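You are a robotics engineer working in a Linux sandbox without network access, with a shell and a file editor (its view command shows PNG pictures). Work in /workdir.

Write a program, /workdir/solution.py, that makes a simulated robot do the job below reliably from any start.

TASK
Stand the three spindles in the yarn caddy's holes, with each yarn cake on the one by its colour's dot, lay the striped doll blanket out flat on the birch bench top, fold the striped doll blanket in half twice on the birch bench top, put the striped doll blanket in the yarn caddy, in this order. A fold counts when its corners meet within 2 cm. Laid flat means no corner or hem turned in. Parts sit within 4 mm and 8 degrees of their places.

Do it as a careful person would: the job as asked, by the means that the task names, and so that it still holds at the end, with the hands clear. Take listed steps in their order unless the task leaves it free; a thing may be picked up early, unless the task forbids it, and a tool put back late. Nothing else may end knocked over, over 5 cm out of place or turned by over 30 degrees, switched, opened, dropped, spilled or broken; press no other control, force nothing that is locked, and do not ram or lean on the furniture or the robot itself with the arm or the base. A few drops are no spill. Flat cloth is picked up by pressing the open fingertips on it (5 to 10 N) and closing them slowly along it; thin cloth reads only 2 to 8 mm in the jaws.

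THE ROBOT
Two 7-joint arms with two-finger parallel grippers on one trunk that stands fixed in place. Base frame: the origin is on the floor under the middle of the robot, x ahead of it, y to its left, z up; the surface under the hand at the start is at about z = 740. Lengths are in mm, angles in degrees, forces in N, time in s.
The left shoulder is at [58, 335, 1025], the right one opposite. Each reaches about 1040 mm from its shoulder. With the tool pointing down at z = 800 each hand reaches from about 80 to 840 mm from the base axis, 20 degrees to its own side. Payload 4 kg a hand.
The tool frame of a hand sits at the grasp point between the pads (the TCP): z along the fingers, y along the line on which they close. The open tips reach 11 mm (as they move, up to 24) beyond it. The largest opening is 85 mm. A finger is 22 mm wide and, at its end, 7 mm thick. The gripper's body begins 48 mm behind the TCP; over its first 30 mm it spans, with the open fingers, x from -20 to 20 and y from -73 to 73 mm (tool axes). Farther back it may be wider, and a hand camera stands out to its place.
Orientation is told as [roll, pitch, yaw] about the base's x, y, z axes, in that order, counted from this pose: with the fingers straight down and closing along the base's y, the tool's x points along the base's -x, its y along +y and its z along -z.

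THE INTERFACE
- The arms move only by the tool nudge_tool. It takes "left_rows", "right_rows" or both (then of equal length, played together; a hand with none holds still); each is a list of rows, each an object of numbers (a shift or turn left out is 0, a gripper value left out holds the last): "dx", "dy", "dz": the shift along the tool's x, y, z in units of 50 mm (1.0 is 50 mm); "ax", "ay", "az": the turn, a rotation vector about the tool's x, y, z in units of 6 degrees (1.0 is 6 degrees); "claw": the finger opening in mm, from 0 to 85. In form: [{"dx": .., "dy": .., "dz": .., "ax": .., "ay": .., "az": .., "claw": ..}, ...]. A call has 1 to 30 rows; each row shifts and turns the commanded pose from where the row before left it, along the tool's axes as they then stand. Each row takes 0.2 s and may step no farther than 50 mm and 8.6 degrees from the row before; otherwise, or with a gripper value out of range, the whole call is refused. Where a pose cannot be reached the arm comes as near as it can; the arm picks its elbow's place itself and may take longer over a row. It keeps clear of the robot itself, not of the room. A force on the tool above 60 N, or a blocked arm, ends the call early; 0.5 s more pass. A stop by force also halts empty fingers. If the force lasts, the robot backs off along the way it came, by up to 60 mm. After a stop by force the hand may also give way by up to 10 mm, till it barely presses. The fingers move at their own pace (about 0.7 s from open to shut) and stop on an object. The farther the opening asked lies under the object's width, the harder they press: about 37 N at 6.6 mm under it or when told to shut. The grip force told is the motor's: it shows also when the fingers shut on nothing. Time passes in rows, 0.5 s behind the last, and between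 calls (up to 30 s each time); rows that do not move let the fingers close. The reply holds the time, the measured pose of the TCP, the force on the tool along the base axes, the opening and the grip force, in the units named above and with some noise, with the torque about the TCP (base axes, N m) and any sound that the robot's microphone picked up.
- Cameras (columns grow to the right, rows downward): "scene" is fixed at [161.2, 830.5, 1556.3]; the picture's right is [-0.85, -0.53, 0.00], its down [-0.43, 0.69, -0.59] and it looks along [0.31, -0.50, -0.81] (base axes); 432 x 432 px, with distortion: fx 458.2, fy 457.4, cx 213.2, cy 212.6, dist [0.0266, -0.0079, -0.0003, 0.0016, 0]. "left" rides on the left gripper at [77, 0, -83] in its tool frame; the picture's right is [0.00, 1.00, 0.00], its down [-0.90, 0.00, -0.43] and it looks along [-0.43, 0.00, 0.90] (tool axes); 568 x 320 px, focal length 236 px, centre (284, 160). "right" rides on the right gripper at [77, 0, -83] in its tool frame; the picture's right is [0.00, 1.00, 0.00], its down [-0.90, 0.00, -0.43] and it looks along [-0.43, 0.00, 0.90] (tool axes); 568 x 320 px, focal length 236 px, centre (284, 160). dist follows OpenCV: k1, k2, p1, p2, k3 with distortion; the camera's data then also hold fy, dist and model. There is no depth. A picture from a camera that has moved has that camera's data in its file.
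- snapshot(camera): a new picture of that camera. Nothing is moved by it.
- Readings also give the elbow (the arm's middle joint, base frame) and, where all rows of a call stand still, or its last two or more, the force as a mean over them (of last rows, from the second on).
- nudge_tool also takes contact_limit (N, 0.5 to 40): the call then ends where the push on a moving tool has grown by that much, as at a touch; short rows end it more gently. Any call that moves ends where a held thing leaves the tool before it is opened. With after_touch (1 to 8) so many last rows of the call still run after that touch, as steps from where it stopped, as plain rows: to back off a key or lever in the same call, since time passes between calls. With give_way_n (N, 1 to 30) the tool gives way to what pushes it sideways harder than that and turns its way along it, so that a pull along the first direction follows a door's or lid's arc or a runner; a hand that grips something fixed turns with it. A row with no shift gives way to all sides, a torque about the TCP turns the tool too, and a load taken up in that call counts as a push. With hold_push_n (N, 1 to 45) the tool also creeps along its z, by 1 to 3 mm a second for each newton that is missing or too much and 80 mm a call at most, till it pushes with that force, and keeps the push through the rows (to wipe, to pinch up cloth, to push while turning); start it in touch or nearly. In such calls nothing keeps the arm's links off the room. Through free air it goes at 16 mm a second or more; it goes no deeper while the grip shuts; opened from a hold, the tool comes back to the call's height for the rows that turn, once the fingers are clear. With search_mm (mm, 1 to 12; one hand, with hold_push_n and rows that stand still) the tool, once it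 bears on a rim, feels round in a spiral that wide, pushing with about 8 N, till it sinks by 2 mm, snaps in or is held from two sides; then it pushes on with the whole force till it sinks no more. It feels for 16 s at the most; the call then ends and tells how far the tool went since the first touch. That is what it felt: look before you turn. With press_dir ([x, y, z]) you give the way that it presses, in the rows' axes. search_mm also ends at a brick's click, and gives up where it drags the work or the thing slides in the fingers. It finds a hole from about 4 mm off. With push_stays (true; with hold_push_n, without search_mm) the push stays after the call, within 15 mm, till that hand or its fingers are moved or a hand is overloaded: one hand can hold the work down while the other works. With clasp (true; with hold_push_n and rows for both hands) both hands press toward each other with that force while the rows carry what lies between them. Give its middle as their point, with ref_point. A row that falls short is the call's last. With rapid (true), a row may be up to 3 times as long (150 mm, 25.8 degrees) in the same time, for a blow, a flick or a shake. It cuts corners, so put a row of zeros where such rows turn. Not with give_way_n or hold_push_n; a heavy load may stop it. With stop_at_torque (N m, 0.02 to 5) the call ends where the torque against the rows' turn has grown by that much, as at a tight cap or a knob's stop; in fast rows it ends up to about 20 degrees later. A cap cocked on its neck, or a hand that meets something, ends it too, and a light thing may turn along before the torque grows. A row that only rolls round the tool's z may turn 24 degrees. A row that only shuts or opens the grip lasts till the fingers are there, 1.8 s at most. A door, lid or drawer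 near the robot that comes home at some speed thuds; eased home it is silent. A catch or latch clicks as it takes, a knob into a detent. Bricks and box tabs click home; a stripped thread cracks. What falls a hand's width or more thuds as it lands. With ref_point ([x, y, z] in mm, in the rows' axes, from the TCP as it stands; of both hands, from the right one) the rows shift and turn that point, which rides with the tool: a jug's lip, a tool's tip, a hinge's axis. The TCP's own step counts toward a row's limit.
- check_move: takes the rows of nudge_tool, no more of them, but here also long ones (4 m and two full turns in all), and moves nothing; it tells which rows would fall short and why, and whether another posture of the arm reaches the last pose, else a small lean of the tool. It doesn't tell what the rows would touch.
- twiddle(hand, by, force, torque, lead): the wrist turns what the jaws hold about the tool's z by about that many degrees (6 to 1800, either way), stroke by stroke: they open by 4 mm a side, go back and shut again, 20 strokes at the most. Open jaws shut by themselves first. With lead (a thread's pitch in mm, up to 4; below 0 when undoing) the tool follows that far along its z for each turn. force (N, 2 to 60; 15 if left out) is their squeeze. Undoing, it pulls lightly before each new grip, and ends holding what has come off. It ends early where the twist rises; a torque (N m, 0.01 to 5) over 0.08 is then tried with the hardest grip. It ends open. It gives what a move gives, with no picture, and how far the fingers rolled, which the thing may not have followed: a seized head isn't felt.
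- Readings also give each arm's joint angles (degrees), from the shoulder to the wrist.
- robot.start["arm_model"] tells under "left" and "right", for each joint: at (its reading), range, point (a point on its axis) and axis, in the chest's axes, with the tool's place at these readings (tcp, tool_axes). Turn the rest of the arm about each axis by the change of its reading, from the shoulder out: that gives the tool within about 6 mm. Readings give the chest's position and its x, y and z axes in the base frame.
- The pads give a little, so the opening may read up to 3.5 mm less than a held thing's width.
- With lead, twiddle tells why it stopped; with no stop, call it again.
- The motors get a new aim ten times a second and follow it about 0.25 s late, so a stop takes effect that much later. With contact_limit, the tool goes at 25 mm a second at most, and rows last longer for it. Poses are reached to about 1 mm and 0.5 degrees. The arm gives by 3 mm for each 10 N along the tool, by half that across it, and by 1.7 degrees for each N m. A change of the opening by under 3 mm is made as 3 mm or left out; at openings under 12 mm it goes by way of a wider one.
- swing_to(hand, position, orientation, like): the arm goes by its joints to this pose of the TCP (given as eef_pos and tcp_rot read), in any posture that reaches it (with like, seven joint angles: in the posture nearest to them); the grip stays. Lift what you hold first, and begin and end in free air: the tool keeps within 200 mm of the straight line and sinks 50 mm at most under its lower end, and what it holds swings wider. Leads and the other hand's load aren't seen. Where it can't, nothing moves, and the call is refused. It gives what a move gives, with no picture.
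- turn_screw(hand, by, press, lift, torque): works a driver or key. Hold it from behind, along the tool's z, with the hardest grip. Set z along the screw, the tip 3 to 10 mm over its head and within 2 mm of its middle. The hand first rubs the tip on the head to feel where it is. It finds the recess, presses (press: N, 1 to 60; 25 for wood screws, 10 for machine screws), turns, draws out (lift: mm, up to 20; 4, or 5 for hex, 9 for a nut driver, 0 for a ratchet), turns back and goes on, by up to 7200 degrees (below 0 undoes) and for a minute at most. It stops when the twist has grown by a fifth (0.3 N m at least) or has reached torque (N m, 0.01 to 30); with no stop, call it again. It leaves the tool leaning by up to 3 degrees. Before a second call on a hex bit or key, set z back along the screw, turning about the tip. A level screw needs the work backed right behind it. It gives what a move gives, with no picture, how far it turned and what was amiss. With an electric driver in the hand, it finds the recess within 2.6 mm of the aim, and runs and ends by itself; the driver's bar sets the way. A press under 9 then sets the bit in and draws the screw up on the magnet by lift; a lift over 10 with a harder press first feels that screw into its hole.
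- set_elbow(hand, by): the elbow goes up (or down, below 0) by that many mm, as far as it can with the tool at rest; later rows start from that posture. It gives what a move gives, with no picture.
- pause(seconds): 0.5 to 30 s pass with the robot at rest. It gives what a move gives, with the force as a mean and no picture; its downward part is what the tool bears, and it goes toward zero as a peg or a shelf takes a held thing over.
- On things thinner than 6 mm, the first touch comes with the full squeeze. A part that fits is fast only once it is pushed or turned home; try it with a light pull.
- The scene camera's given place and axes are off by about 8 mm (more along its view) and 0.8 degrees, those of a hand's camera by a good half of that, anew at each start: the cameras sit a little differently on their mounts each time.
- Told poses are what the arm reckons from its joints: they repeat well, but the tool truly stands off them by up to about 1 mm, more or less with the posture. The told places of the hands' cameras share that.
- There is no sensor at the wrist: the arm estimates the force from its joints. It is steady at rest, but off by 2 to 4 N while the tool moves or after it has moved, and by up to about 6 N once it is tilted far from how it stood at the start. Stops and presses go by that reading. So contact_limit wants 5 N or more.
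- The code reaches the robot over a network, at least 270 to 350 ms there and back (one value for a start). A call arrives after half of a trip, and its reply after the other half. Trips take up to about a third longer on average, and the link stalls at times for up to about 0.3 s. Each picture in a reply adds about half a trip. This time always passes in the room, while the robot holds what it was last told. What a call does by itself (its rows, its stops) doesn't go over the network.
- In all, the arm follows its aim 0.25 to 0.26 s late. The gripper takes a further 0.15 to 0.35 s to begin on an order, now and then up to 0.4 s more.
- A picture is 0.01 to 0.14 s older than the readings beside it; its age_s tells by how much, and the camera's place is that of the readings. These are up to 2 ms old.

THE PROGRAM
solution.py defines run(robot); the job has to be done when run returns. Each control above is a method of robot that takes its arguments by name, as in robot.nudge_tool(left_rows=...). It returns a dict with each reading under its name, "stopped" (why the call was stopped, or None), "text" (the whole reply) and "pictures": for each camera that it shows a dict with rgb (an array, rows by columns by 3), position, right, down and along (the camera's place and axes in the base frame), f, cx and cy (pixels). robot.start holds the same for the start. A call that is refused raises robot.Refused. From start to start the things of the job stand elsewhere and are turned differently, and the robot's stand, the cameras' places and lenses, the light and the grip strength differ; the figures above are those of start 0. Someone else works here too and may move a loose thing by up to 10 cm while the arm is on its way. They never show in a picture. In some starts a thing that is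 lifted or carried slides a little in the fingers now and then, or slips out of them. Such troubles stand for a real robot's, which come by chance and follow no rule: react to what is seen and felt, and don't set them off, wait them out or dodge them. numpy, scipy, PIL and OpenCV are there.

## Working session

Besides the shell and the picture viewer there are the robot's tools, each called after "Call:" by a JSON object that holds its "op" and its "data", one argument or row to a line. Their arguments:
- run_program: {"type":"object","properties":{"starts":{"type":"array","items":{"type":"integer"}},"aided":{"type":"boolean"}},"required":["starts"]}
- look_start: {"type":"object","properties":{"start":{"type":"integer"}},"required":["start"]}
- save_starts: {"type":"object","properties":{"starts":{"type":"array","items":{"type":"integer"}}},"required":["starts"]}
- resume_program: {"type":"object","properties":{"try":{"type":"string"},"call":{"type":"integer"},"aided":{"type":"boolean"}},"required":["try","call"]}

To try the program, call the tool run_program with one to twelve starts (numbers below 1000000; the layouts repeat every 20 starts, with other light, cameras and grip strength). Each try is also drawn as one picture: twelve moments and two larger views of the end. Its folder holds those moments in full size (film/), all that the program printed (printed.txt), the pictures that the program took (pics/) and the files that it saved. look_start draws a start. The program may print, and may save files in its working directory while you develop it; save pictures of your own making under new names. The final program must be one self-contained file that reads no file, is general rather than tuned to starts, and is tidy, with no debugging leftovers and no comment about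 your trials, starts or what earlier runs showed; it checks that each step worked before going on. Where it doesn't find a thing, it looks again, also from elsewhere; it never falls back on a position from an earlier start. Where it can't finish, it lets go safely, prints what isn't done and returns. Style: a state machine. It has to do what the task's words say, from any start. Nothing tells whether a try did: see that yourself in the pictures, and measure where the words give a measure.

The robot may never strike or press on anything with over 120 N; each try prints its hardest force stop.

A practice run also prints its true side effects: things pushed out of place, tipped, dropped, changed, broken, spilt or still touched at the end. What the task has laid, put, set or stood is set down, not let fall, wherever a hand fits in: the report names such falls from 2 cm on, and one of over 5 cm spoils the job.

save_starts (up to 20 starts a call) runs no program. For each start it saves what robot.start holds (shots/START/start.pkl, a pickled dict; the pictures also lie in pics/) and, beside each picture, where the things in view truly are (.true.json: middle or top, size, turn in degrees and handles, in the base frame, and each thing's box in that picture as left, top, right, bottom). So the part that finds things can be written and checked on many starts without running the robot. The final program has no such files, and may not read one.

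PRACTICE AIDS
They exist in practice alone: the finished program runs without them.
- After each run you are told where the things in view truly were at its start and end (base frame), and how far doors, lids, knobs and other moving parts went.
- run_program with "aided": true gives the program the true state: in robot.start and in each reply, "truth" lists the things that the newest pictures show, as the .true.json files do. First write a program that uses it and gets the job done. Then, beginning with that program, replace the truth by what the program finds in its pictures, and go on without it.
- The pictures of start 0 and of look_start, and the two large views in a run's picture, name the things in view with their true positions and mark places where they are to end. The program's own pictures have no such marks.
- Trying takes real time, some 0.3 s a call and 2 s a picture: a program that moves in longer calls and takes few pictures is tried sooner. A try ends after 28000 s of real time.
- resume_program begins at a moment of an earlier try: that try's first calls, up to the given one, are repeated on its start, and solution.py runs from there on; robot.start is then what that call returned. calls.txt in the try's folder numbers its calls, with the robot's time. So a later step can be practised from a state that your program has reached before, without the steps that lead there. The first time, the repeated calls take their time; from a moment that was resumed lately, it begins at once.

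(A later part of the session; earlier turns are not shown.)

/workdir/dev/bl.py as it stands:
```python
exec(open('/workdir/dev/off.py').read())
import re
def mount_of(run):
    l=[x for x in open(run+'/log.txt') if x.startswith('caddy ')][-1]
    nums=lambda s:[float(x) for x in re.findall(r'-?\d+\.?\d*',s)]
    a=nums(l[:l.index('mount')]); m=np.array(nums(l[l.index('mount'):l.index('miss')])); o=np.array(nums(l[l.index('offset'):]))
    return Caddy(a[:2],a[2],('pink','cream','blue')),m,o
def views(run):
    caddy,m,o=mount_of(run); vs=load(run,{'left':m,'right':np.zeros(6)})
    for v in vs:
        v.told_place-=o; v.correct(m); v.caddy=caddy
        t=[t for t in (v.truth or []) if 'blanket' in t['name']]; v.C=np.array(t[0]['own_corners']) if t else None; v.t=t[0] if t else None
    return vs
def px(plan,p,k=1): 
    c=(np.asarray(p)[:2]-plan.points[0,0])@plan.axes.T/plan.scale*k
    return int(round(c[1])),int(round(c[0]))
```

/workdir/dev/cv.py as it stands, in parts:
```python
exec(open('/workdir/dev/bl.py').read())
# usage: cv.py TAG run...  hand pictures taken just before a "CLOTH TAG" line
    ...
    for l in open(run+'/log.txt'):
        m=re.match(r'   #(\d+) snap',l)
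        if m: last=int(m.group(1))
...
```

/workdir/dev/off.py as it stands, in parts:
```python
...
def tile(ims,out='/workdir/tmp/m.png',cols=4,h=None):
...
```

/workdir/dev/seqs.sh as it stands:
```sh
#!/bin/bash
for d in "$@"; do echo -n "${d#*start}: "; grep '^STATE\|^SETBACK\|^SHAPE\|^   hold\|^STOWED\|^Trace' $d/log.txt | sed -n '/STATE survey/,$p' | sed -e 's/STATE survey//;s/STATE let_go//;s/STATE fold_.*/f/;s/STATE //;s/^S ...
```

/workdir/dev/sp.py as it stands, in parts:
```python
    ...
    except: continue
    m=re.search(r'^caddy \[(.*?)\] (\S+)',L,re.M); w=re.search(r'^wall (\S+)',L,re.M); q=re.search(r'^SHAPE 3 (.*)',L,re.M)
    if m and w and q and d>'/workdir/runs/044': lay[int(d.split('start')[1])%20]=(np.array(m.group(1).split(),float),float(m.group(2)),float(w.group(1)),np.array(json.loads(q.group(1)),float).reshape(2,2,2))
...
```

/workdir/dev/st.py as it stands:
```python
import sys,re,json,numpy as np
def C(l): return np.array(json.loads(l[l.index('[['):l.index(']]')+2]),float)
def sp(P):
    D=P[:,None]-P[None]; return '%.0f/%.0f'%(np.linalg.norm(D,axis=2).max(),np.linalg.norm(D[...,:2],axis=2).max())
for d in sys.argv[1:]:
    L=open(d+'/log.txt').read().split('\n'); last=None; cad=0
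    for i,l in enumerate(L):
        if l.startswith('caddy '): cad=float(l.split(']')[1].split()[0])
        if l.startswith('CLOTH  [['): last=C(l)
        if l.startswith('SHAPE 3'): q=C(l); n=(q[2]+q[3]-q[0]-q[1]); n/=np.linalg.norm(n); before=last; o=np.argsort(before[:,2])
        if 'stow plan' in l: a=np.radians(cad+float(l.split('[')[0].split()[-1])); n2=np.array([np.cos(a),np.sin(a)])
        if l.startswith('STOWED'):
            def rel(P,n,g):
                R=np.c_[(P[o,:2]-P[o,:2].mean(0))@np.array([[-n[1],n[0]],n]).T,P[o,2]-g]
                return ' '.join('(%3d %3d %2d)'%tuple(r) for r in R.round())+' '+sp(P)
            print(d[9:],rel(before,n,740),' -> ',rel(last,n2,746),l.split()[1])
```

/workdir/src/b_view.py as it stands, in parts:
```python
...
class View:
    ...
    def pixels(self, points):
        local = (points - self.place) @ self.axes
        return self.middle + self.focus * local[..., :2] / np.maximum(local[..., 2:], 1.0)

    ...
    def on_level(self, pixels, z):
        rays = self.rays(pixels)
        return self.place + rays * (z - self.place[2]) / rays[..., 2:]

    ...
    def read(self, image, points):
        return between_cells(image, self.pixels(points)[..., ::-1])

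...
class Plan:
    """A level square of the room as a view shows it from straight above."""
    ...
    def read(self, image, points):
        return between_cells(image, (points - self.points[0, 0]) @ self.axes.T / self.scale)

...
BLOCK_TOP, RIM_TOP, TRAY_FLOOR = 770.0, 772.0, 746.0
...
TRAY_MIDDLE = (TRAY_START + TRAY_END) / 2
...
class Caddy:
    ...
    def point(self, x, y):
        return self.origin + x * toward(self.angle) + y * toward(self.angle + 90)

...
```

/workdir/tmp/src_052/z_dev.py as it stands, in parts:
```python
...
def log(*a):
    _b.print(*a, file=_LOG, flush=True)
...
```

Call:
{"op": "run_program", "data": {
  "starts": [340,342,343,344,346,347,349,351,312,355,358,359],
  "aided": true
}}

```text
start 340: the program ran to its end; ended at 503 s after 201 calls; force stops 0; side effects: none; picture: runs/054_start340/film.png
truly, at the start (base frame, mm): caddy spindle middle [491.0, 493.0, 752.0], turned 91.0 degrees; yarn cake middle [397.0, 552.0, 766.0], turned -89.0 degrees; caddy spindle middle [490.0, 553.0, 752.0], turned 91.0 degrees; yarn cake middle [396.0, 632.0, 766.0], turned -89.0 degrees; caddy spindle middle [490.0, 613.0, 752.0], turned 91.0 degrees; yarn cake middle [398.0, 472.0, 766.0], turned -89.0 degrees; striped doll blanket middle [447.0, 170.0, 765.0], its own corners [[462.0, 151.0, 743.0], [462.0, 260.0, 743.0], [402.0, 236.0, 758.0], [377.0, 44.0, 743.0]], 26% lying open; birch bench top top [635.0, 455.0, 740.0], turned -90.0 degrees; yarn caddy top [446.0, 553.0, 746.0], turned 91.0 degrees; yarn caddy middle [402.0, 552.0, 756.0], turned 91.0 degrees; orange jumper middle [663.0, -137.0, 769.0], its own corners (two of the hem, then the upper outer ends) [[769.0, -144.0, 744.0], [565.0, -208.0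, 743.0], [609.0, -148.0, 743.0], [660.0, -86.0, 743.0]], the middle of its top edge [694.0, -192.0, 741.0], 17% lying open
truly, at the end (base frame, mm): caddy spindle middle [280.0, 627.0, 793.0], turned -130.0 degrees; yarn cake middle [283.0, 467.0, 790.0], turned -88.0 degrees; caddy spindle middle [281.0, 547.0, 793.0], turned -150.0 degrees; yarn cake middle [282.0, 548.0, 790.0], turned -89.0 degrees; caddy spindle middle [283.0, 467.0, 793.0], turned 41.0 degrees; yarn cake middle [280.0, 627.0, 790.0], turned -59.0 degrees; striped doll blanket middle [437.0, 544.0, 760.0], its own corners [[512.0, 484.0, 749.0], [505.0, 474.0, 769.0], [517.0, 480.0, 757.0], [514.0, 481.0, 752.0]], 25% lying open; birch bench top top [635.0, 455.0, 740.0], turned -90.0 degrees; yarn caddy top [444.0, 551.0, 746.0], turned 92.0 degrees; yarn caddy middle [400.0, 550.0, 756.0], turned 92.0 degrees
The job is done.

start 342: the program ran to its end; ended at 433 s after 187 calls; force stops 0; side effects: none; picture: runs/054_start342/film.png
truly, at the start (base frame, mm): caddy spindle middle [598.0, 674.0, 752.0], turned 156.0 degrees; yarn cake middle [505.0, 614.0, 766.0], turned -24.0 degrees; caddy spindle middle [543.0, 699.0, 752.0], turned 156.0 degrees; yarn cake middle [432.0, 647.0, 766.0], turned -24.0 degrees; caddy spindle middle [489.0, 724.0, 752.0], turned 156.0 degrees; yarn cake middle [578.0, 581.0, 766.0], turned -24.0 degrees; striped doll blanket middle [447.0, 171.0, 765.0], its own corners [[462.0, 152.0, 743.0], [462.0, 260.0, 743.0], [402.0, 236.0, 758.0], [377.0, 44.0, 743.0]], 26% lying open; birch bench top top [635.0, 455.0, 740.0], turned -90.0 degrees; yarn caddy top [525.0, 658.0, 746.0], turned 156.0 degrees; yarn caddy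 middle [507.0, 618.0, 756.0], turned 156.0 degrees; orange jumper middle [663.0, -137.0, 769.0], its own corners (two of the hem, then the upper outer ends) [[769.0, -144.0, 744.0], [565.0, -207.0, 743.0], [609.0, -148.0, 743.0], [660.0, -86.0, 743.0]], the middle of its top edge [694.0, -191.0, 741.0], 17% lying open
truly, at the end (base frame, mm): caddy spindle middle [458.0, 512.0, 793.0], turned 20.0 degrees; yarn cake middle [531.0, 479.0, 790.0], turned -39.0 degrees; caddy spindle middle [531.0, 478.0, 793.0], turned 9.0 degrees; yarn cake middle [458.0, 512.0, 790.0], turned -27.0 degrees; caddy spindle middle [385.0, 544.0, 793.0], turned -151.0 degrees; yarn cake middle [385.0, 544.0, 790.0], turned -24.0 degrees; striped doll blanket middle [526.0, 659.0, 759.0], its own corners [[555.0, 569.0, 749.0], [555.0, 567.0, 765.0], [561.0, 564.0, 760.0], [561.0, 564.0, 754.0]], 26% lying open; birch bench top top [635.0, 455.0, 740.0], turned -90.0 degrees; yarn caddy top [525.0, 658.0, 746.0], turned 156.0 degrees; yarn caddy middle [507.0, 618.0, 756.0], turned 156.0 degrees
The job is done.

start 343: the program ran to its end; ended at 420 s after 190 calls; force stops 0; side effects: none; picture: runs/054_start343/film.png
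truly, at the start (base frame, mm): caddy spindle middle [554.0, 401.0, 752.0], turned 108.0 degrees; yarn cake middle [446.0, 429.0, 766.0], turned -72.0 degrees; caddy spindle middle [535.0, 458.0, 752.0], turned 108.0 degrees; yarn cake middle [421.0, 505.0, 766.0], turned -72.0 degrees; caddy spindle middle [516.0, 515.0, 752.0], turned 108.0 degrees; yarn cake middle [471.0, 353.0, 766.0], turned -72.0 degrees; striped doll blanket middle [397.0, 21.0, 765.0], its own corners [[412.0, 2.0, 743.0], [412.0, 110.0, 743.0], [352.0, 86.0, 758.0], [327.0, -106.0, 743.0]], 26% lying open; birch bench top top [585.0, 305.0, 740.0], turned -90.0 degrees; yarn caddy top [493.0, 444.0, 746.0], turned 108.0 degrees; yarn caddy middle [451.0, 430.0, 756.0], turned 108.0 degrees
truly, at the end (base frame, mm): caddy spindle middle [339.0, 394.0, 793.0], turned 41.0 degrees; yarn cake middle [363.0, 318.0, 790.0], turned -87.0 degrees; caddy spindle middle [314.0, 470.0, 793.0], turned 180.0 degrees; yarn cake middle [339.0, 394.0, 790.0], turned -87.0 degrees; caddy spindle middle [363.0, 318.0, 793.0], turned 21.0 degrees; yarn cake middle [315.0, 471.0, 790.0], turned -42.0 degrees; striped doll blanket middle [491.0, 437.0, 762.0], its own corners [[561.0, 412.0, 760.0], [566.0, 385.0, 775.0], [581.0, 398.0, 763.0], [578.0, 403.0, 762.0]], 26% lying open; birch bench top top [585.0, 305.0, 740.0], turned -90.0 degrees; yarn caddy top [493.0, 444.0, 746.0], turned 108.0 degrees; yarn caddy middle [451.0, 430.0, 756.0], turned 108.0 degrees
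The job is done.

start 344: the program ran to its end; ended at 491 s after 214 calls; force stops 0; side effects: none; picture: runs/054_start344/film.png
truly, at the start (base frame, mm): caddy spindle middle [650.0, 542.0, 752.0], turned 124.0 degrees; yarn cake middle [539.0, 538.0, 766.0], turned -56.0 degrees; caddy spindle middle [616.0, 591.0, 752.0], turned 124.0 degrees; yarn cake middle [494.0, 604.0, 766.0], turned -55.0 degrees; caddy spindle middle [582.0, 641.0, 752.0], turned 124.0 degrees; yarn cake middle [584.0, 472.0, 766.0], turned -55.0 degrees; striped doll blanket middle [497.0, 120.0, 765.0], its own corners [[512.0, 101.0, 743.0], [512.0, 210.0, 743.0], [452.0, 186.0, 758.0], [427.0, -6.0, 743.0]], 26% lying open; birch bench top top [685.0, 405.0, 740.0], turned -90.0 degrees; yarn caddy top [579.0, 566.0, 746.0], turned 125.0 degrees; yarn caddy middle [543.0, 541.0, 756.0], turned 125.0 degrees
truly, at the end (base frame, mm): caddy spindle middle [491.0, 408.0, 793.0], turned 9.0 degrees; yarn cake middle [491.0, 409.0, 790.0], turned -71.0 degrees; caddy spindle middle [446.0, 474.0, 793.0], turned -159.0 degrees; yarn cake middle [446.0, 475.0, 790.0], turned -70.0 degrees; caddy spindle middle [400.0, 540.0, 793.0], turned -155.0 degrees; yarn cake middle [400.0, 539.0, 790.0], turned -40.0 degrees; striped doll blanket middle [578.0, 583.0, 759.0], its own corners [[482.0, 578.0, 749.0], [548.0, 476.0, 755.0], [559.0, 468.0, 749.0], [557.0, 483.0, 748.0]], 30% lying open; birch bench top top [685.0, 405.0, 740.0], turned -90.0 degrees; yarn caddy top [579.0, 566.0, 746.0], turned 125.0 degrees; yarn caddy middle [543.0, 541.0, 756.0], turned 125.0 degrees
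Setback: the blanket is out of reach
Setback: the blanket is out of reach
Setback: the blanket is out of reach
Setback: the blanket is out of reach
Setback: the blanket is out of reach
Setback: the blanket is out of reach
Setback: the blanket is out of reach
Setback: the blanket is out of reach
Setback: the blanket is out of reach
Setback: the blanket is out of reach
Not done: lay the blanket out flat; fold it in half twice; put it in the caddy.

start 346: the program ran to its end; ended at 511 s after 217 calls; force stops 0; side effects: none; picture: runs/054_start346/film.png
truly, at the start (base frame, mm): caddy spindle middle [526.0, 688.0, 752.0], turned 163.0 degrees; yarn cake middle [442.0, 616.0, 766.0], turned -17.0 degrees; caddy spindle middle [469.0, 706.0, 752.0], turned 163.0 degrees; yarn cake middle [365.0, 640.0, 766.0], turned -17.0 degrees; caddy spindle middle [412.0, 723.0, 752.0], turned 163.0 degrees; yarn cake middle [518.0, 593.0, 766.0], turned -17.0 degrees; striped doll blanket middle [447.0, 170.0, 765.0], its own corners [[462.0, 151.0, 743.0], [462.0, 260.0, 743.0], [402.0, 236.0, 758.0], [377.0, 44.0, 743.0]], 26% lying open; birch bench top top [635.0, 455.0, 740.0], turned -90.0 degrees; yarn caddy top [456.0, 663.0, 746.0], turned 163.0 degrees; yarn caddy middle [443.0, 621.0, 756.0], turned 163.0 degrees; orange jumper middle [663.0, -137.0, 769.0], its own corners (two of the hem, then the upper outer ends) [[769.0, -144.0, 744.0], [565.0, -208.0, 743.0], [609.0, -148.0, 743.0], [660.0, -86.0, 743.0]], the middle of its top edge [694.0, -192.0, 741.0], 17% lying open
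truly, at the end (base frame, mm): caddy spindle middle [408.0, 508.0, 793.0], turned 30.0 degrees; yarn cake middle [485.0, 484.0, 790.0], turned -32.0 degrees; caddy spindle middle [484.0, 484.0, 793.0], turned 20.0 degrees; yarn cake middle [409.0, 508.0, 790.0], turned -32.0 degrees; caddy spindle middle [332.0, 533.0, 793.0], turned -150.0 degrees; yarn cake middle [333.0, 532.0, 790.0], turned -17.0 degrees; striped doll blanket middle [445.0, 675.0, 759.0], its own corners [[370.0, 626.0, 749.0], [481.0, 570.0, 753.0], [502.0, 573.0, 754.0], [497.0, 575.0, 749.0]], 30% lying open; birch bench top top [635.0, 455.0, 740.0], turned -90.0 degrees; yarn caddy top [456.0, 663.0, 746.0], turned 163.0 degrees; yarn caddy middle [443.0, 621.0, 756.0], turned 163.0 degrees
Setback: the blanket is out of reach
Setback: the blanket is out of reach
Setback: the blanket is out of reach
Setback: the blanket is out of reach
Setback: the blanket is out of reach
Setback: the blanket is out of reach
Setback: the blanket is out of reach
Setback: the blanket is out of reach
Setback: the blanket is out of reach
Setback: the blanket is out of reach
Not done: lay the blanket out flat; fold it in half twice; put it in the caddy.

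start 347: the program ran to its end; ended at 257 s after 116 calls; force stops 0; side effects: none; picture: runs/054_start347/film.png
truly, at the start (base frame, mm): caddy spindle middle [519.0, 712.0, 752.0], turned -158.0 degrees; yarn cake middle [499.0, 602.0, 766.0], turned 22.0 degrees; caddy spindle middle [463.0, 689.0, 752.0], turned -158.0 degrees; yarn cake middle [425.0, 572.0, 766.0], turned 22.0 degrees; caddy spindle middle [408.0, 666.0, 752.0], turned -158.0 degrees; yarn cake middle [573.0, 633.0, 766.0], turned 22.0 degrees; striped doll blanket middle [447.0, 170.0, 765.0], its own corners [[462.0, 151.0, 743.0], [462.0, 260.0, 743.0], [402.0, 236.0, 758.0], [377.0, 44.0, 743.0]], 26% lying open; birch bench top top [635.0, 455.0, 740.0], turned -90.0 degrees; yarn caddy top [480.0, 648.0, 746.0], turned -158.0 degrees; yarn caddy middle [497.0, 607.0, 756.0], turned -158.0 degrees
truly, at the end (base frame, mm): caddy spindle middle [616.0, 528.0, 793.0], turned 0.0 degrees; yarn cake middle [499.0, 602.0, 766.0], turned 22.0 degrees; caddy spindle middle [542.0, 498.0, 793.0], turned 7.0 degrees; yarn cake middle [425.0, 572.0, 766.0], turned 22.0 degrees; caddy spindle middle [408.0, 666.0, 752.0], turned -158.0 degrees; yarn cake middle [573.0, 633.0, 766.0], turned 22.0 degrees; striped doll blanket middle [447.0, 170.0, 765.0], its own corners [[462.0, 151.0, 743.0], [462.0, 260.0, 743.0], [402.0, 236.0, 758.0], [377.0, 44.0, 743.0]], 26% lying open; birch bench top top [635.0, 455.0, 740.0], turned -90.0 degrees; yarn caddy top [480.0, 648.0, 746.0], turned -158.0 degrees; yarn caddy middle [497.0, 607.0, 756.0], turned -158.0 degrees
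Setback: the spindle is not where it was seen
Setback: the spindle is not where it was seen
Setback: the spindle is not where it was seen
Setback: the spindle is not where it was seen
Setback: the spindle is not where it was seen
Setback: the spindle is not where it was seen
Setback: the spindle is not where it was seen
Setback: the spindle is not where it was seen
Not done: stand the spindles in the holes; put each cake on its spindle; lay the blanket out flat; fold it in half twice; put it in the caddy.

start 349: the program ran to its end; ended at 1313 s after 556 calls; force stops 0; side effects: none; picture: runs/054_start349/film.png
truly, at the start (base frame, mm): caddy spindle middle [398.0, 497.0, 752.0], turned -175.0 degrees; yarn cake middle [346.0, 399.0, 766.0], turned 5.0 degrees; caddy spindle middle [339.0, 492.0, 752.0], turned -175.0 degrees; yarn cake middle [267.0, 393.0, 766.0], turned 5.0 degrees; caddy spindle middle [279.0, 487.0, 752.0], turned -175.0 degrees; yarn cake middle [426.0, 406.0, 766.0], turned 5.0 degrees; striped doll blanket middle [397.0, -29.0, 765.0], its own corners [[412.0, -48.0, 743.0], [412.0, 60.0, 743.0], [352.0, 36.0, 758.0], [327.0, -156.0, 743.0]], 26% lying open; birch bench top top [585.0, 255.0, 740.0], turned -90.0 degrees; yarn caddy top [342.0, 448.0, 746.0], turned -175.0 degrees; yarn caddy middle [346.0, 404.0, 756.0], turned -175.0 degrees
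truly, at the end (base frame, mm): caddy spindle middle [436.0, 296.0, 793.0], turned -10.0 degrees; yarn cake middle [437.0, 298.0, 790.0], turned -9.0 degrees; caddy spindle middle [356.0, 289.0, 793.0], turned 6.0 degrees; yarn cake middle [356.0, 288.0, 790.0], turned -18.0 degrees; caddy spindle middle [276.0, 281.0, 793.0], turned 20.0 degrees; yarn cake middle [276.0, 282.0, 790.0], turned -25.0 degrees; striped doll blanket middle [425.0, 66.0, 752.0], its own corners [[502.0, 80.0, 748.0], [528.0, 152.0, 746.0], [442.0, -6.0, 743.0], [423.0, -117.0, 743.0]], 44% lying open; birch bench top top [585.0, 255.0, 740.0], turned -90.0 degrees; yarn caddy top [342.0, 450.0, 746.0], turned -175.0 degrees; yarn caddy middle [346.0, 406.0, 756.0], turned -175.0 degrees
Setback: the spindle is not where it was seen
Setback: the fingers have missed the cloth
Setback: the fingers have missed the cloth
Setback: a move ended early: stopped in row 14 (right hand): the held thing left the tool; the commanded pose is now the measured one
Not done: lay the blanket out flat; fold it in half twice; put it in the caddy.

start 351: the program ran to its end; ended at 529 s after 224 calls; force stops 0; side effects: none; picture: runs/054_start351/film.png
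truly, at the start (base frame, mm): caddy spindle middle [301.0, 485.0, 752.0], turned -90.0 degrees; yarn cake middle [395.0, 425.0, 766.0], turned 90.0 degrees; caddy spindle middle [301.0, 425.0, 752.0], turned -90.0 degrees; yarn cake middle [395.0, 345.0, 766.0], turned 90.0 degrees; caddy spindle middle [301.0, 365.0, 752.0], turned -90.0 degrees; yarn cake middle [395.0, 505.0, 766.0], turned 90.0 degrees; striped doll blanket middle [397.0, 20.0, 765.0], its own corners [[412.0, 1.0, 743.0], [412.0, 110.0, 743.0], [352.0, 86.0, 758.0], [327.0, -106.0, 743.0]], 26% lying open; birch bench top top [585.0, 305.0, 740.0], turned -90.0 degrees; yarn caddy top [346.0, 425.0, 746.0], turned -90.0 degrees; yarn caddy middle [390.0, 425.0, 756.0], turned -90.0 degrees
truly, at the end (base frame, mm): caddy spindle middle [508.0, 505.0, 793.0], turned -149.0 degrees; yarn cake middle [508.0, 505.0, 790.0], turned 79.0 degrees; caddy spindle middle [508.0, 425.0, 793.0], turned 11.0 degrees; yarn cake middle [509.0, 424.0, 790.0], turned 105.0 degrees; caddy spindle middle [508.0, 345.0, 793.0], turned -1.0 degrees; yarn cake middle [508.0, 345.0, 790.0], turned 60.0 degrees; striped doll blanket middle [339.0, 430.0, 760.0], its own corners [[387.0, 370.0, 749.0], [403.0, 349.0, 758.0], [413.0, 355.0, 753.0], [408.0, 357.0, 749.0]], 27% lying open; birch bench top top [585.0, 305.0, 740.0], turned -90.0 degrees; yarn caddy top [346.0, 425.0, 746.0], turned -90.0 degrees; yarn caddy middle [390.0, 425.0, 756.0], turned -90.0 degrees
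Setback: a part does not go home
The job is done.

start 312: the program ran to its end; ended at 472 s after 200 calls; force stops 0; side effects: none; picture: runs/054_start312/film.png
truly, at the start (base frame, mm): caddy spindle middle [380.0, 419.0, 752.0], turned 31.0 degrees; yarn cake middle [382.0, 530.0, 766.0], turned -149.0 degrees; caddy spindle middle [431.0, 450.0, 752.0], turned 31.0 degrees; yarn cake middle [451.0, 572.0, 766.0], turned -149.0 degrees; caddy spindle middle [482.0, 482.0, 752.0], turned 31.0 degrees; yarn cake middle [314.0, 489.0, 766.0], turned -149.0 degrees; striped doll blanket middle [397.0, 170.0, 765.0], its own corners [[412.0, 151.0, 743.0], [412.0, 260.0, 743.0], [352.0, 236.0, 758.0], [327.0, 44.0, 743.0]], 26% lying open; birch bench top top [585.0, 455.0, 740.0], turned -90.0 degrees; yarn caddy top [408.0, 488.0, 746.0], turned 31.0 degrees; yarn caddy middle [385.0, 526.0, 756.0], turned 31.0 degrees; orange jumper middle [613.0, -137.0, 769.0], its own corners (two of the hem, then the upper outer ends) [[719.0, -144.0, 744.0], [515.0, -208.0, 743.0], [559.0, -148.0, 743.0], [610.0, -86.0, 743.0]], the middle of its top edge [644.0, -192.0, 741.0], 17% lying open
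truly, at the end (base frame, mm): caddy spindle middle [392.0, 669.0, 793.0], turned -126.0 degrees; yarn cake middle [255.0, 584.0, 790.0], turned -131.0 degrees; caddy spindle middle [323.0, 626.0, 793.0], turned -140.0 degrees; yarn cake middle [323.0, 626.0, 790.0], turned -134.0 degrees; caddy spindle middle [255.0, 585.0, 793.0], turned -149.0 degrees; yarn cake middle [392.0, 668.0, 790.0], turned -134.0 degrees; striped doll blanket middle [407.0, 484.0, 760.0], its own corners [[497.0, 469.0, 749.0], [500.0, 462.0, 764.0], [507.0, 470.0, 759.0], [507.0, 473.0, 754.0]], 26% lying open; birch bench top top [585.0, 455.0, 740.0], turned -90.0 degrees; yarn caddy top [408.0, 488.0, 746.0], turned 31.0 degrees; yarn caddy middle [385.0, 526.0, 756.0], turned 31.0 degrees
The job is done.

start 355: the program ran to its end; ended at 1242 s after 504 calls; force stops 0; side effects: none; picture: runs/054_start355/film.png
truly, at the start (base frame, mm): caddy spindle middle [578.0, 523.0, 752.0], turned 165.0 degrees; yarn cake middle [497.0, 447.0, 766.0], turned -15.0 degrees; caddy spindle middle [520.0, 538.0, 752.0], turned 165.0 degrees; yarn cake middle [419.0, 467.0, 766.0], turned -14.0 degrees; caddy spindle middle [462.0, 553.0, 752.0], turned 165.0 degrees; yarn cake middle [574.0, 427.0, 766.0], turned -14.0 degrees; striped doll blanket middle [397.0, 20.0, 765.0], its own corners [[412.0, 1.0, 743.0], [412.0, 110.0, 743.0], [352.0, 86.0, 758.0], [327.0, -106.0, 743.0]], 26% lying open; birch bench top top [585.0, 305.0, 740.0], turned -90.0 degrees; yarn caddy top [509.0, 495.0, 746.0], turned 166.0 degrees; yarn caddy middle [498.0, 452.0, 756.0], turned 166.0 degrees
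truly, at the end (base frame, mm): caddy spindle middle [546.0, 318.0, 793.0], turned -10.0 degrees; yarn cake middle [546.0, 319.0, 790.0], turned -30.0 degrees; caddy spindle middle [391.0, 358.0, 793.0], turned 24.0 degrees; yarn cake middle [467.0, 337.0, 790.0], turned -30.0 degrees; caddy spindle middle [468.0, 337.0, 793.0], turned 1.0 degrees; yarn cake middle [390.0, 360.0, 790.0], turned -15.0 degrees; striped doll blanket middle [545.0, 95.0, 745.0], its own corners [[609.0, 81.0, 748.0], [696.0, -41.0, 744.0], [378.0, -30.0, 743.0], [394.0, 244.0, 743.0]], 85% lying open; birch bench top top [585.0, 305.0, 740.0], turned -90.0 degrees; yarn caddy top [509.0, 495.0, 746.0], turned 166.0 degrees; yarn caddy middle [498.0, 452.0, 756.0], turned 166.0 degrees
Setback: a move ended early: stopped in row 18 (right hand): the held thing left the tool; the commanded pose is now the measured one
Not done: lay the blanket out flat; fold it in half twice; put it in the caddy.

start 358: the program ran to its end; ended at 417 s after 185 calls; force stops 0; side effects: none; picture: runs/054_start358/film.png
truly, at the start (base frame, mm): caddy spindle middle [351.0, 485.0, 752.0], turned -90.0 degrees; yarn cake middle [445.0, 425.0, 766.0], turned 90.0 degrees; caddy spindle middle [351.0, 425.0, 752.0], turned -90.0 degrees; yarn cake middle [445.0, 345.0, 766.0], turned 90.0 degrees; caddy spindle middle [351.0, 365.0, 752.0], turned -90.0 degrees; yarn cake middle [445.0, 505.0, 766.0], turned 90.0 degrees; striped doll blanket middle [447.0, 21.0, 765.0], its own corners [[462.0, 2.0, 743.0], [462.0, 110.0, 743.0], [402.0, 86.0, 758.0], [377.0, -106.0, 743.0]], 26% lying open; birch bench top top [635.0, 305.0, 740.0], turned -90.0 degrees; yarn caddy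 top [396.0, 425.0, 746.0], turned -90.0 degrees; yarn caddy middle [440.0, 425.0, 756.0], turned -90.0 degrees
truly, at the end (base frame, mm): caddy spindle middle [558.0, 425.0, 793.0], turned -160.0 degrees; yarn cake middle [558.0, 505.0, 790.0], turned 90.0 degrees; caddy spindle middle [557.0, 506.0, 793.0], turned -150.0 degrees; yarn cake middle [559.0, 425.0, 790.0], turned 105.0 degrees; caddy spindle middle [558.0, 345.0, 793.0], turned -11.0 degrees; yarn cake middle [558.0, 345.0, 790.0], turned 60.0 degrees; striped doll blanket middle [392.0, 429.0, 759.0], its own corners [[445.0, 365.0, 749.0], [449.0, 347.0, 762.0], [461.0, 352.0, 753.0], [463.0, 355.0, 749.0]], 27% lying open; birch bench top top [635.0, 305.0, 740.0], turned -90.0 degrees; yarn caddy top [396.0, 425.0, 746.0], turned -90.0 degrees; yarn caddy middle [440.0, 425.0, 756.0], turned -90.0 degrees
The job is done.

start 359: the program ran to its end; ended at 408 s after 185 calls; force stops 0; side effects: none; picture: runs/054_start359/film.png
truly, at the start (base frame, mm): caddy spindle middle [351.0, 535.0, 752.0], turned -90.0 degrees; yarn cake middle [445.0, 475.0, 766.0], turned 90.0 degrees; caddy spindle middle [351.0, 475.0, 752.0], turned -90.0 degrees; yarn cake middle [445.0, 395.0, 766.0], turned 90.0 degrees; caddy spindle middle [351.0, 415.0, 752.0], turned -90.0 degrees; yarn cake middle [445.0, 555.0, 766.0], turned 90.0 degrees; striped doll blanket middle [447.0, 71.0, 765.0], its own corners [[462.0, 52.0, 743.0], [462.0, 160.0, 743.0], [402.0, 136.0, 758.0], [377.0, -56.0, 743.0]], 26% lying open; birch bench top top [635.0, 355.0, 740.0], turned -90.0 degrees; yarn caddy top [396.0, 475.0, 746.0], turned -90.0 degrees; yarn caddy middle [440.0,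 475.0, 756.0], turned -90.0 degrees
truly, at the end (base frame, mm): caddy spindle middle [558.0, 555.0, 793.0], turned -140.0 degrees; yarn cake middle [558.0, 556.0, 790.0], turned 90.0 degrees; caddy spindle middle [557.0, 475.0, 793.0], turned 0.0 degrees; yarn cake middle [558.0, 475.0, 790.0], turned 90.0 degrees; caddy spindle middle [558.0, 395.0, 793.0], turned 0.0 degrees; yarn cake middle [558.0, 396.0, 790.0], turned 60.0 degrees; striped doll blanket middle [393.0, 474.0, 760.0], its own corners [[447.0, 422.0, 749.0], [460.0, 401.0, 763.0], [470.0, 400.0, 753.0], [469.0, 404.0, 749.0]], 27% lying open; birch bench top top [635.0, 355.0, 740.0], turned -90.0 degrees; yarn caddy top [396.0, 475.0, 746.0], turned -90.0 degrees; yarn caddy middle [440.0, 475.0, 756.0], turned -90.0 degrees
The job is done.
```

```bash
cd /workdir; for r in runs/054_*; do echo "${r:14} $(grep -E '^STATE|^SETBACK' $r/log.txt | sed 's/STATE //; s/survey/./; s/SETBACK.*/!/' | tr '\n' ' ' | sed 's/.*thread_cake inspect//' | cut -c1-260)"; done; python3 dev/st.py runs/054_* | uniq | cut -c1-150; for r in runs/054_*; do echo ${r:14} $(grep -E 'stow plan' $r/log.txt | cut -c1-30) $(grep -B1 'CLOTH pinched' $r/log.txt | grep -o "'left', [0-9.]*") $(grep 'CLOTH carried' $r/log.txt | cut -c14-100); done
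```

```text
312  start . spread . fold_once . fold_twice . stow . start inspect 
340  start . spread . spread . fold_once . fold_twice . stow . start inspect 
342  start . spread . fold_once . fold_twice . stow . start inspect 
343  start . spread . fold_once . fold_twice . stow . start inspect 
344  start . spread . fold_once . fold_twice . stow . spread ! let_go . spread ! let_go . spread ! let_go . spread ! let_go . spread ! let_go . spread ! let_go . spread ! let_go . spread ! let_go . spread ! let_go . spread ! let_go . 
346  start . spread . fold_once . fold_twice . stow . spread ! let_go . spread ! let_go . spread ! let_go . spread ! let_go . spread ! let_go . spread ! let_go . spread ! let_go . spread ! let_go . spread ! let_go . spread ! let_go . 
347 start find inspect pick_spindle stand_spindle inspect pick_spindle stand_spindle inspect pick_spindle ! let_go start inspect pick_spindle ! let_go start find inspect pick_spindle ! let_go start inspect pick_spindle ! let_go start inspect pick_spindle ! let_go 
349  start . spread . fold_once . spread . spread . spread . spread ! let_go . spread . spread . spread . spread . spread ! let_go . spread . spread . spread . spread ! let_go . spread . spread . spread 
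351  start . spread . spread . fold_once . fold_twice . stow . start inspect 
355  start . spread . fold_once . fold_twice . spread . spread ! let_go . spread . spread . spread . spread . spread . spread . fold_once . spread . fold_once . spread . spread . spread . spread . spread 
358  start . spread . fold_once . fold_twice . stow . start inspect 
359  start . spread . fold_once . fold_twice . stow . start inspect 
start312 (  2  -1  3) ( -7   0  8) (  0   0 13) (  4   1 19) 16/11  ->  (  5   3  3) ( -6   2  8) ( -4  -1 13) (  6  -4 18) 17/13 True
start340 (  1   0  3) ( -3  -1  8) ( -6   0 13) (  7   0 20) 18/13  ->  (  0   4  3) ( -2   1  6) ( -5   0 11) (  7  -6 23) 23/13 True
start342 (  4  -2  3) ( -5   0  8) ( -2   2 13) (  3   1 19) 16/9  ->  (  4   2  3) ( -4  -1  8) ( -4  -1 14) (  3   0 19) 16/8 True
start343 ( -2   2  3) ( -4  -1  8) ( -3   0 14) ( 10  -2 19) 20/14  ->  (  6  15 14) ( -7   1 16) ( -9  -4 17) ( 10 -12 29) 31/27 True
start344 (  3  -1  3) ( -2   0  8) ( -6   2 13) (  5  -1 18) 15/11  ->  ( 94  -1  3) (-27   6  2) (-40   0  3) (-27  -5  9) 134/134 False
start346 (  1   1  3) ( -4  -1  8) ( -5   2 13) (  8  -1 18) 17/13  ->  (100  11  3) (-36   0  3) (-42  -1  8) (-22 -10  7) 142/142 False
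start349 (  1   1  3) ( -4  -1  8) ( -5   2 13) (  8  -1 18) 17/13  ->  ( 77 192 17) (-147 -48 -3) (-13 -185 -3) ( 83  41 10) 388/388 False
start351 (  3  -1  3) ( -2   1  7) ( -7   1 12) (  6  -1 18) 15/12  ->  ( 16  12  3) ( -5  -1  3) (-10  -3  7) (  0  -9 12) 30/30 True
start358 (  2   0  3) ( -5   0  8) ( -5   2 14) (  8  -2 20) 18/14  ->  (  9  10  3) ( -9   0  3) ( -6  -3  7) (  6  -8 16) 23/21 True
start359 (  2   1  3) ( -4  -1  8) ( -3  -1 14) (  5   1 19) 16/9  ->  ( 14  15  3) ( -7  -3  3) ( -8  -7  7) (  2  -6 17) 32/32 True
312 stow plan 77 1 0 90 [ 56.8 'left', 10.3 [[329, 515, 968], [343, 509, 1006], [337, 517, 984], [335, 523, 975]] open 0.13 top 10
340 stow plan 79 1 0 0 [ -67.2 'left', 10.8 [[389, 612, 968], [395, 601, 1002], [396, 609, 983], [392, 611, 973]] open 0.13 top 10
342 stow plan 72 1 -11 -90 [-56 'left', 10.3 [[498, 735, 966], [505, 730, 989], [509, 735, 980], [506, 737, 974]] open 0.13 top 998
343 stow plan 77 1 0 0 [ -67.2 'left', 10.7 [[425, 492, 967], [431, 470, 1005], [429, 491, 980], [427, 491, 976]] open 0.13 top 10
344 stow plan 71 1 -11 -90 [-56 'left', 8.2 [[502, 566, 772], [597, 641, 983], [608, 641, 976], [603, 645, 972]] open 0.14 top 993
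346 stow plan 73 1 -6 -90 [-56. 'left', 8.4 [[381, 598, 786], [417, 725, 994], [429, 738, 982], [424, 739, 976]] open 0.15 top 100
347
349
351 stow plan 79 1 0 -180 [ 67 'left', 8.8 [[288, 486, 967], [294, 480, 988], [298, 488, 981], [296, 489, 974]] open 0.13 top 997
355
358 stow plan 78 1 0 -180 [ 67 'left', 8.4 [[343, 490, 970], [344, 471, 1003], [346, 486, 981], [348, 491, 976]] open 0.13 top 10
359 stow plan 78 1 0 -180 [ 67 'left', 8.8 [[343, 539, 968], [352, 523, 1008], [348, 538, 980], [345, 538, 976]] open 0.13 top 10
```

```bash
cd /workdir; cat > dev/tv.py <<'P'
exec(open('/workdir/dev/bl.py').read())
ims=[]
for d in sys.argv[1:]:
    vs=views(d); L=open(d+'/log.txt').read()
    n=int(re.findall(r'#(\d+) snap',L[:L.index('STOWED')])[-1]); v=[v for v in vs if v.n==n][0]
    plan=Plan(v,v.caddy.point(0,TRAY_MIDDLE),TRAY_FLOOR+12,130,0.75,v.caddy.angle)
    im=np.ascontiguousarray(plan.rgb)
    for k,p in enumerate(v.C[np.argsort(v.C[:,2])]):
        q=v.on_level(v.pixels(p),TRAY_FLOOR+12); cv2.circle(im,px(plan,q),2,[(255,0,0),(0,200,0),(0,0,255),(0,0,0)][k],-1)
    cv2.putText(im,d[-3:],(5,20),0,0.6,(255,255,255),2); ims.append(im)
tile(ims,cols=4)
P
python3 dev/tv.py runs/054_start{343,344,351,358,359,342,340,312}; grep -A14 'CLOTH carried' runs/054_start343/log.txt | grep nudge | cut -c1-120; grep -A14 'CLOTH carried' runs/054_start359/log.txt | grep nudge | cut -c1-120; for s in 343 344 346 351 358 359 342 340 312; do grep -B4 'CLOTH pinched' runs/054_start$s/log.txt | grep nudge | cut -c1-110 | sed -n '1p;3p'; done
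```

```text
   #183 nudge l [550.4 407.9 778.9  57.8   0.3  27.7] F [ 0.3 -2.9  6.5] o 8.5 16 q [ 11  60  23  69  -3  76 -51] t406/9
   #184 nudge l [550.8 407.3 779.6  57.9   0.3  27.8] F [-0.6  0.3  1.2] o 40.3 0 q [ 11  60  23  69  -3  76 -51] t409/1
   #185 nudge l [574.1 393.6 882.7  57.9   0.5  27.7] F [-0.1 -0.1 -0.2] o 50.3 0 q [ 11  55  24  58  -2  92 -51] t411/1
   #186 nudge l [ 366.3  441.5 1128.4    1.1   25.3    0.2] F [-0.7  0.7 -0.1] o 85.1 0 q [ -2 -17  20 110  -4  63  23] 
   #188 nudge l [ 382.4  453.4 1025.6  -15.4   25.     0.3] F [ 0.3 -1.6 -0.5] o 85.1 0 q [ 10  -8  44 122 -18  49  60] 
   #178 nudge l [440.6 425.  778.3  40.5   0.7  28.1] F [ 1.6 -4.2  4.7] o 7.7 35 q [ 26  51  38 102  -7  51 -31] t391/9
   #179 nudge l [440.7 424.6 779.4  40.6   0.6  28.3] F [-1.4 -1.6  0.9] o 40.5 0 q [ 26  51  38 102  -7  51 -31] t394/9
   #180 nudge l [458.1 403.3 882.2  40.6   0.6  28.3] F [ 0.8 -0.9 -0.8] o 50.3 0 q [ 30  42  41  95  -2  68 -32] t396/9
   #181 nudge l [ 269.1  480.9 1128.    -4.    25.1    0.4] F [-0.2 -0.4 -0.5] o 85.2 0 q [  5 -30  34 113   4  71  32] 
   #183 nudge l [ 387.1  538.4 1025.4  -53.7   24.9   -0.1] F [1.3 0.8 0.7] o 85.2 0 q [ 76 -35  99  99  11  70  77] t40
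   #177 nudge l [341.1 -62.8 765.5 -55.1   0.2  14.9] F [-2.7  1.6  8.7] o 58.1 3 q [ 59  46  -8  98  31  43 -
   #179 nudge l [356.7 -54.9 767.  -55.2   0.2  28.4] F [-3.9 -2.5 14. ] o 10.7 22 q [ 70  50   1  96  37  49 
   #172 nudge l [350.9 -79.3 766.9 -52.6 -10.9  14.5] F [-2.9  0.5 11.3] o 57.1 3 q [ 61  54  -2  79  16  62 -
   #174 nudge l [366.4 -71.8 768.1 -52.1 -10.6  28.1] F [-3.9 -4.  13.3] o 8.2 20 q [ 69  57   4  76  22  66 -
   #175 nudge l [346.1  25.2 765.8 -58.5  -6.1  14.3] F [-5.2  0.2 11.7] o 58.3 4 q [ 51  43  -9 107  32  41 -
   #177 nudge l [363.   31.8 767.5 -58.4  -5.8  28.4] F [-4.3 -3.3 20.1] o 8.4 30 q [ 65  46   1 107  40  44 -
   #209 nudge l [ 359.5 -107.2  766.1  -45.6   -0.    14.6] F [-0.7 -0.5  9.4] o 57.6 3 q [ 67  51   7  84  12
   #211 nudge l [372.3 -96.1 767.7 -45.5   0.2  28. ] F [-5.7 -3.4 15.5] o 8.8 27 q [ 76  56  14  80  18  56 -
   #172 nudge l [344.7 -51.4 766.4 -56.5   0.2  14.3] F [0.  2.2 9.7] o 57.6 3 q [ 58  45  -7 100  30  41 -30]
   #174 nudge l [358.9 -43.  767.9 -56.7   0.1  28. ] F [-4.5 -0.9 14.5] o 8.4 24 q [ 70  48   2  99  37  46 -
   #171 nudge l [339.9 -63.2 765.5 -56.3  -0.   14.8] F [-4.5 -3.6  8.3] o 56.8 4 q [ 70  46   9  98  13  39 -
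   #173 nudge l [356.3 -54.4 767.3 -56.6  -0.1  28.7] F [-5.7 -1.1 16.7] o 8.8 41 q [ 82  50  19  96  20  43 -
   #173 nudge l [362.4 -26.7 766.4 -47.9 -10.7  14.5] F [-5.4  1.5 12.3] o 58.9 3 q [ 60  50   4  88  12  56 -
   #175 nudge l [377.5 -17.7 767.6 -47.8 -10.7  28.1] F [-6.2 -1.6 21.3] o 10.3 22 q [ 69  54  11  85  18  60 
   #187 nudge l [350.8  -1.7 765.1 -49.6   0.1  14.4] F [-1.3  0.8 10.3] o 58.4 3 q [ 54  43  -6 106  32  38 -
   #189 nudge l [364.5   7.8 767.  -49.4   0.3  28.2] F [-5.4 -0.6 18.4] o 10.8 20 q [ 67  46   3 104  38  44 
   #187 nudge l [359.7  -6.6 766.1 -50.8   0.   14.9] F [-3.5  1.6  8. ] o 58.8 4 q [ 55  43  -5 105  31  38 -
   #189 nudge l [373.5   2.5 768.  -50.8   0.3  28.7] F [-2.2 -2.  15.7] o 10.3 19 q [ 67  47   4 103  38  43 
```

View /workdir/tmp/m.png

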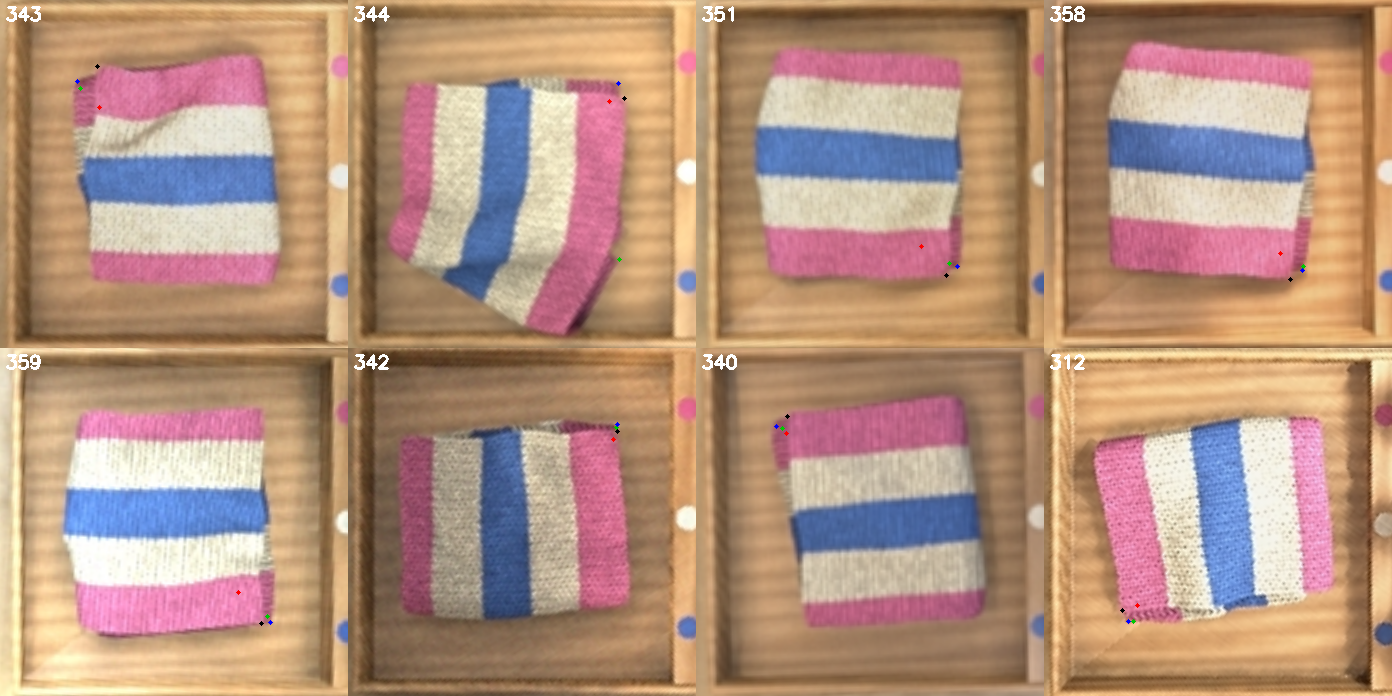

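```bash
cd /workdir; grep -E 'spindle\?|STATE pick_spindle|SETBACK' runs/054_start347/log.txt | grep -A1 'STATE pick' | grep spindle? | cut -c1-130; grep -E 'spindle\?|STATE pick_spindle|SETBACK' runs/054_start349/log.txt | grep -B2 'SETBACK the spindle' | cut -c1-130; cat > dev/tmp1.py <<'P'
exec(open('/workdir/dev/bl.py').read())
ims=[]
for d in sys.argv[1:]:
    vs=views(d); L=open(d+'/log.txt').read()
    n=int(re.findall(r'#(\d+) snap',L[:L.index('SETBACK the spindle')])[-1]); v=[v for v in vs if v.n==n][0]
    l=L[:L.index('SETBACK the spindle')].strip().split('\n')[-1]; m=re.search(r'\[(.*?)\] (\S+)',l); mid=np.array(m.group(1).split(),float); a=float(m.group(2))
    ims+=[v.rgb,Plan(v,mid,mid[2],64,0.4,a).rgb]
tile(ims,cols=4)
P
python3 dev/tmp1.py runs/054_start347 runs/054_start349
```

```text
   spindle? [518.6 710.7 751.5] 112.6 1.0 [ 30  30  27  29  20  26 -29 -41 -40 -25]
   spindle? [463.2 687.9 751.5] 112.2 1.0 [ 18  19  24  27  12  26 -25 -47 -43 -25]
   spindle? [407.6 665.  751.5] 112.5 1.0 [ 14  14  16  21   1  22 -21 -36 -34 -19]
   spindle? [407.7 664.6 751.5] 112.5 1.0 [ 18  21  25  28   2  20 -34 -37 -34 -20]
   spindle? [407.2 665.3 751.5] 112.7 1.0 [ 19  21  24  27   5  24 -31 -37 -34 -20]
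   spindle? [407.3 665.2 751.5] 112.1 1.0 [ 16  19  23  27   3  25 -26 -38 -35 -21]
   spindle? [407.3 665.1 751.5] 112.4 1.0 [ 15  21  23  25   3  23 -25 -37 -34 -21]
   spindle? [407.6 664.8 751.5] 112.6 1.0 [ 16  20  15  21   5  26 -24 -37 -33 -21]
   spindle? [407.4 665.  751.5] 112.2 1.0 [ 21  20  25  26   4  20 -31 -37 -33 -20]
   spindle? [407.4 664.9 751.5] 112.6 1.0 [ 17  21  15  19   2  26 -26 -37 -34 -20]
STATE pick_spindle
   spindle? [278.8 487.6 751.5] 94.6 1.0 [ 25  26  27  26   3  17 -39 -36 -35 -22]
SETBACK the spindle is not where it was seen
```

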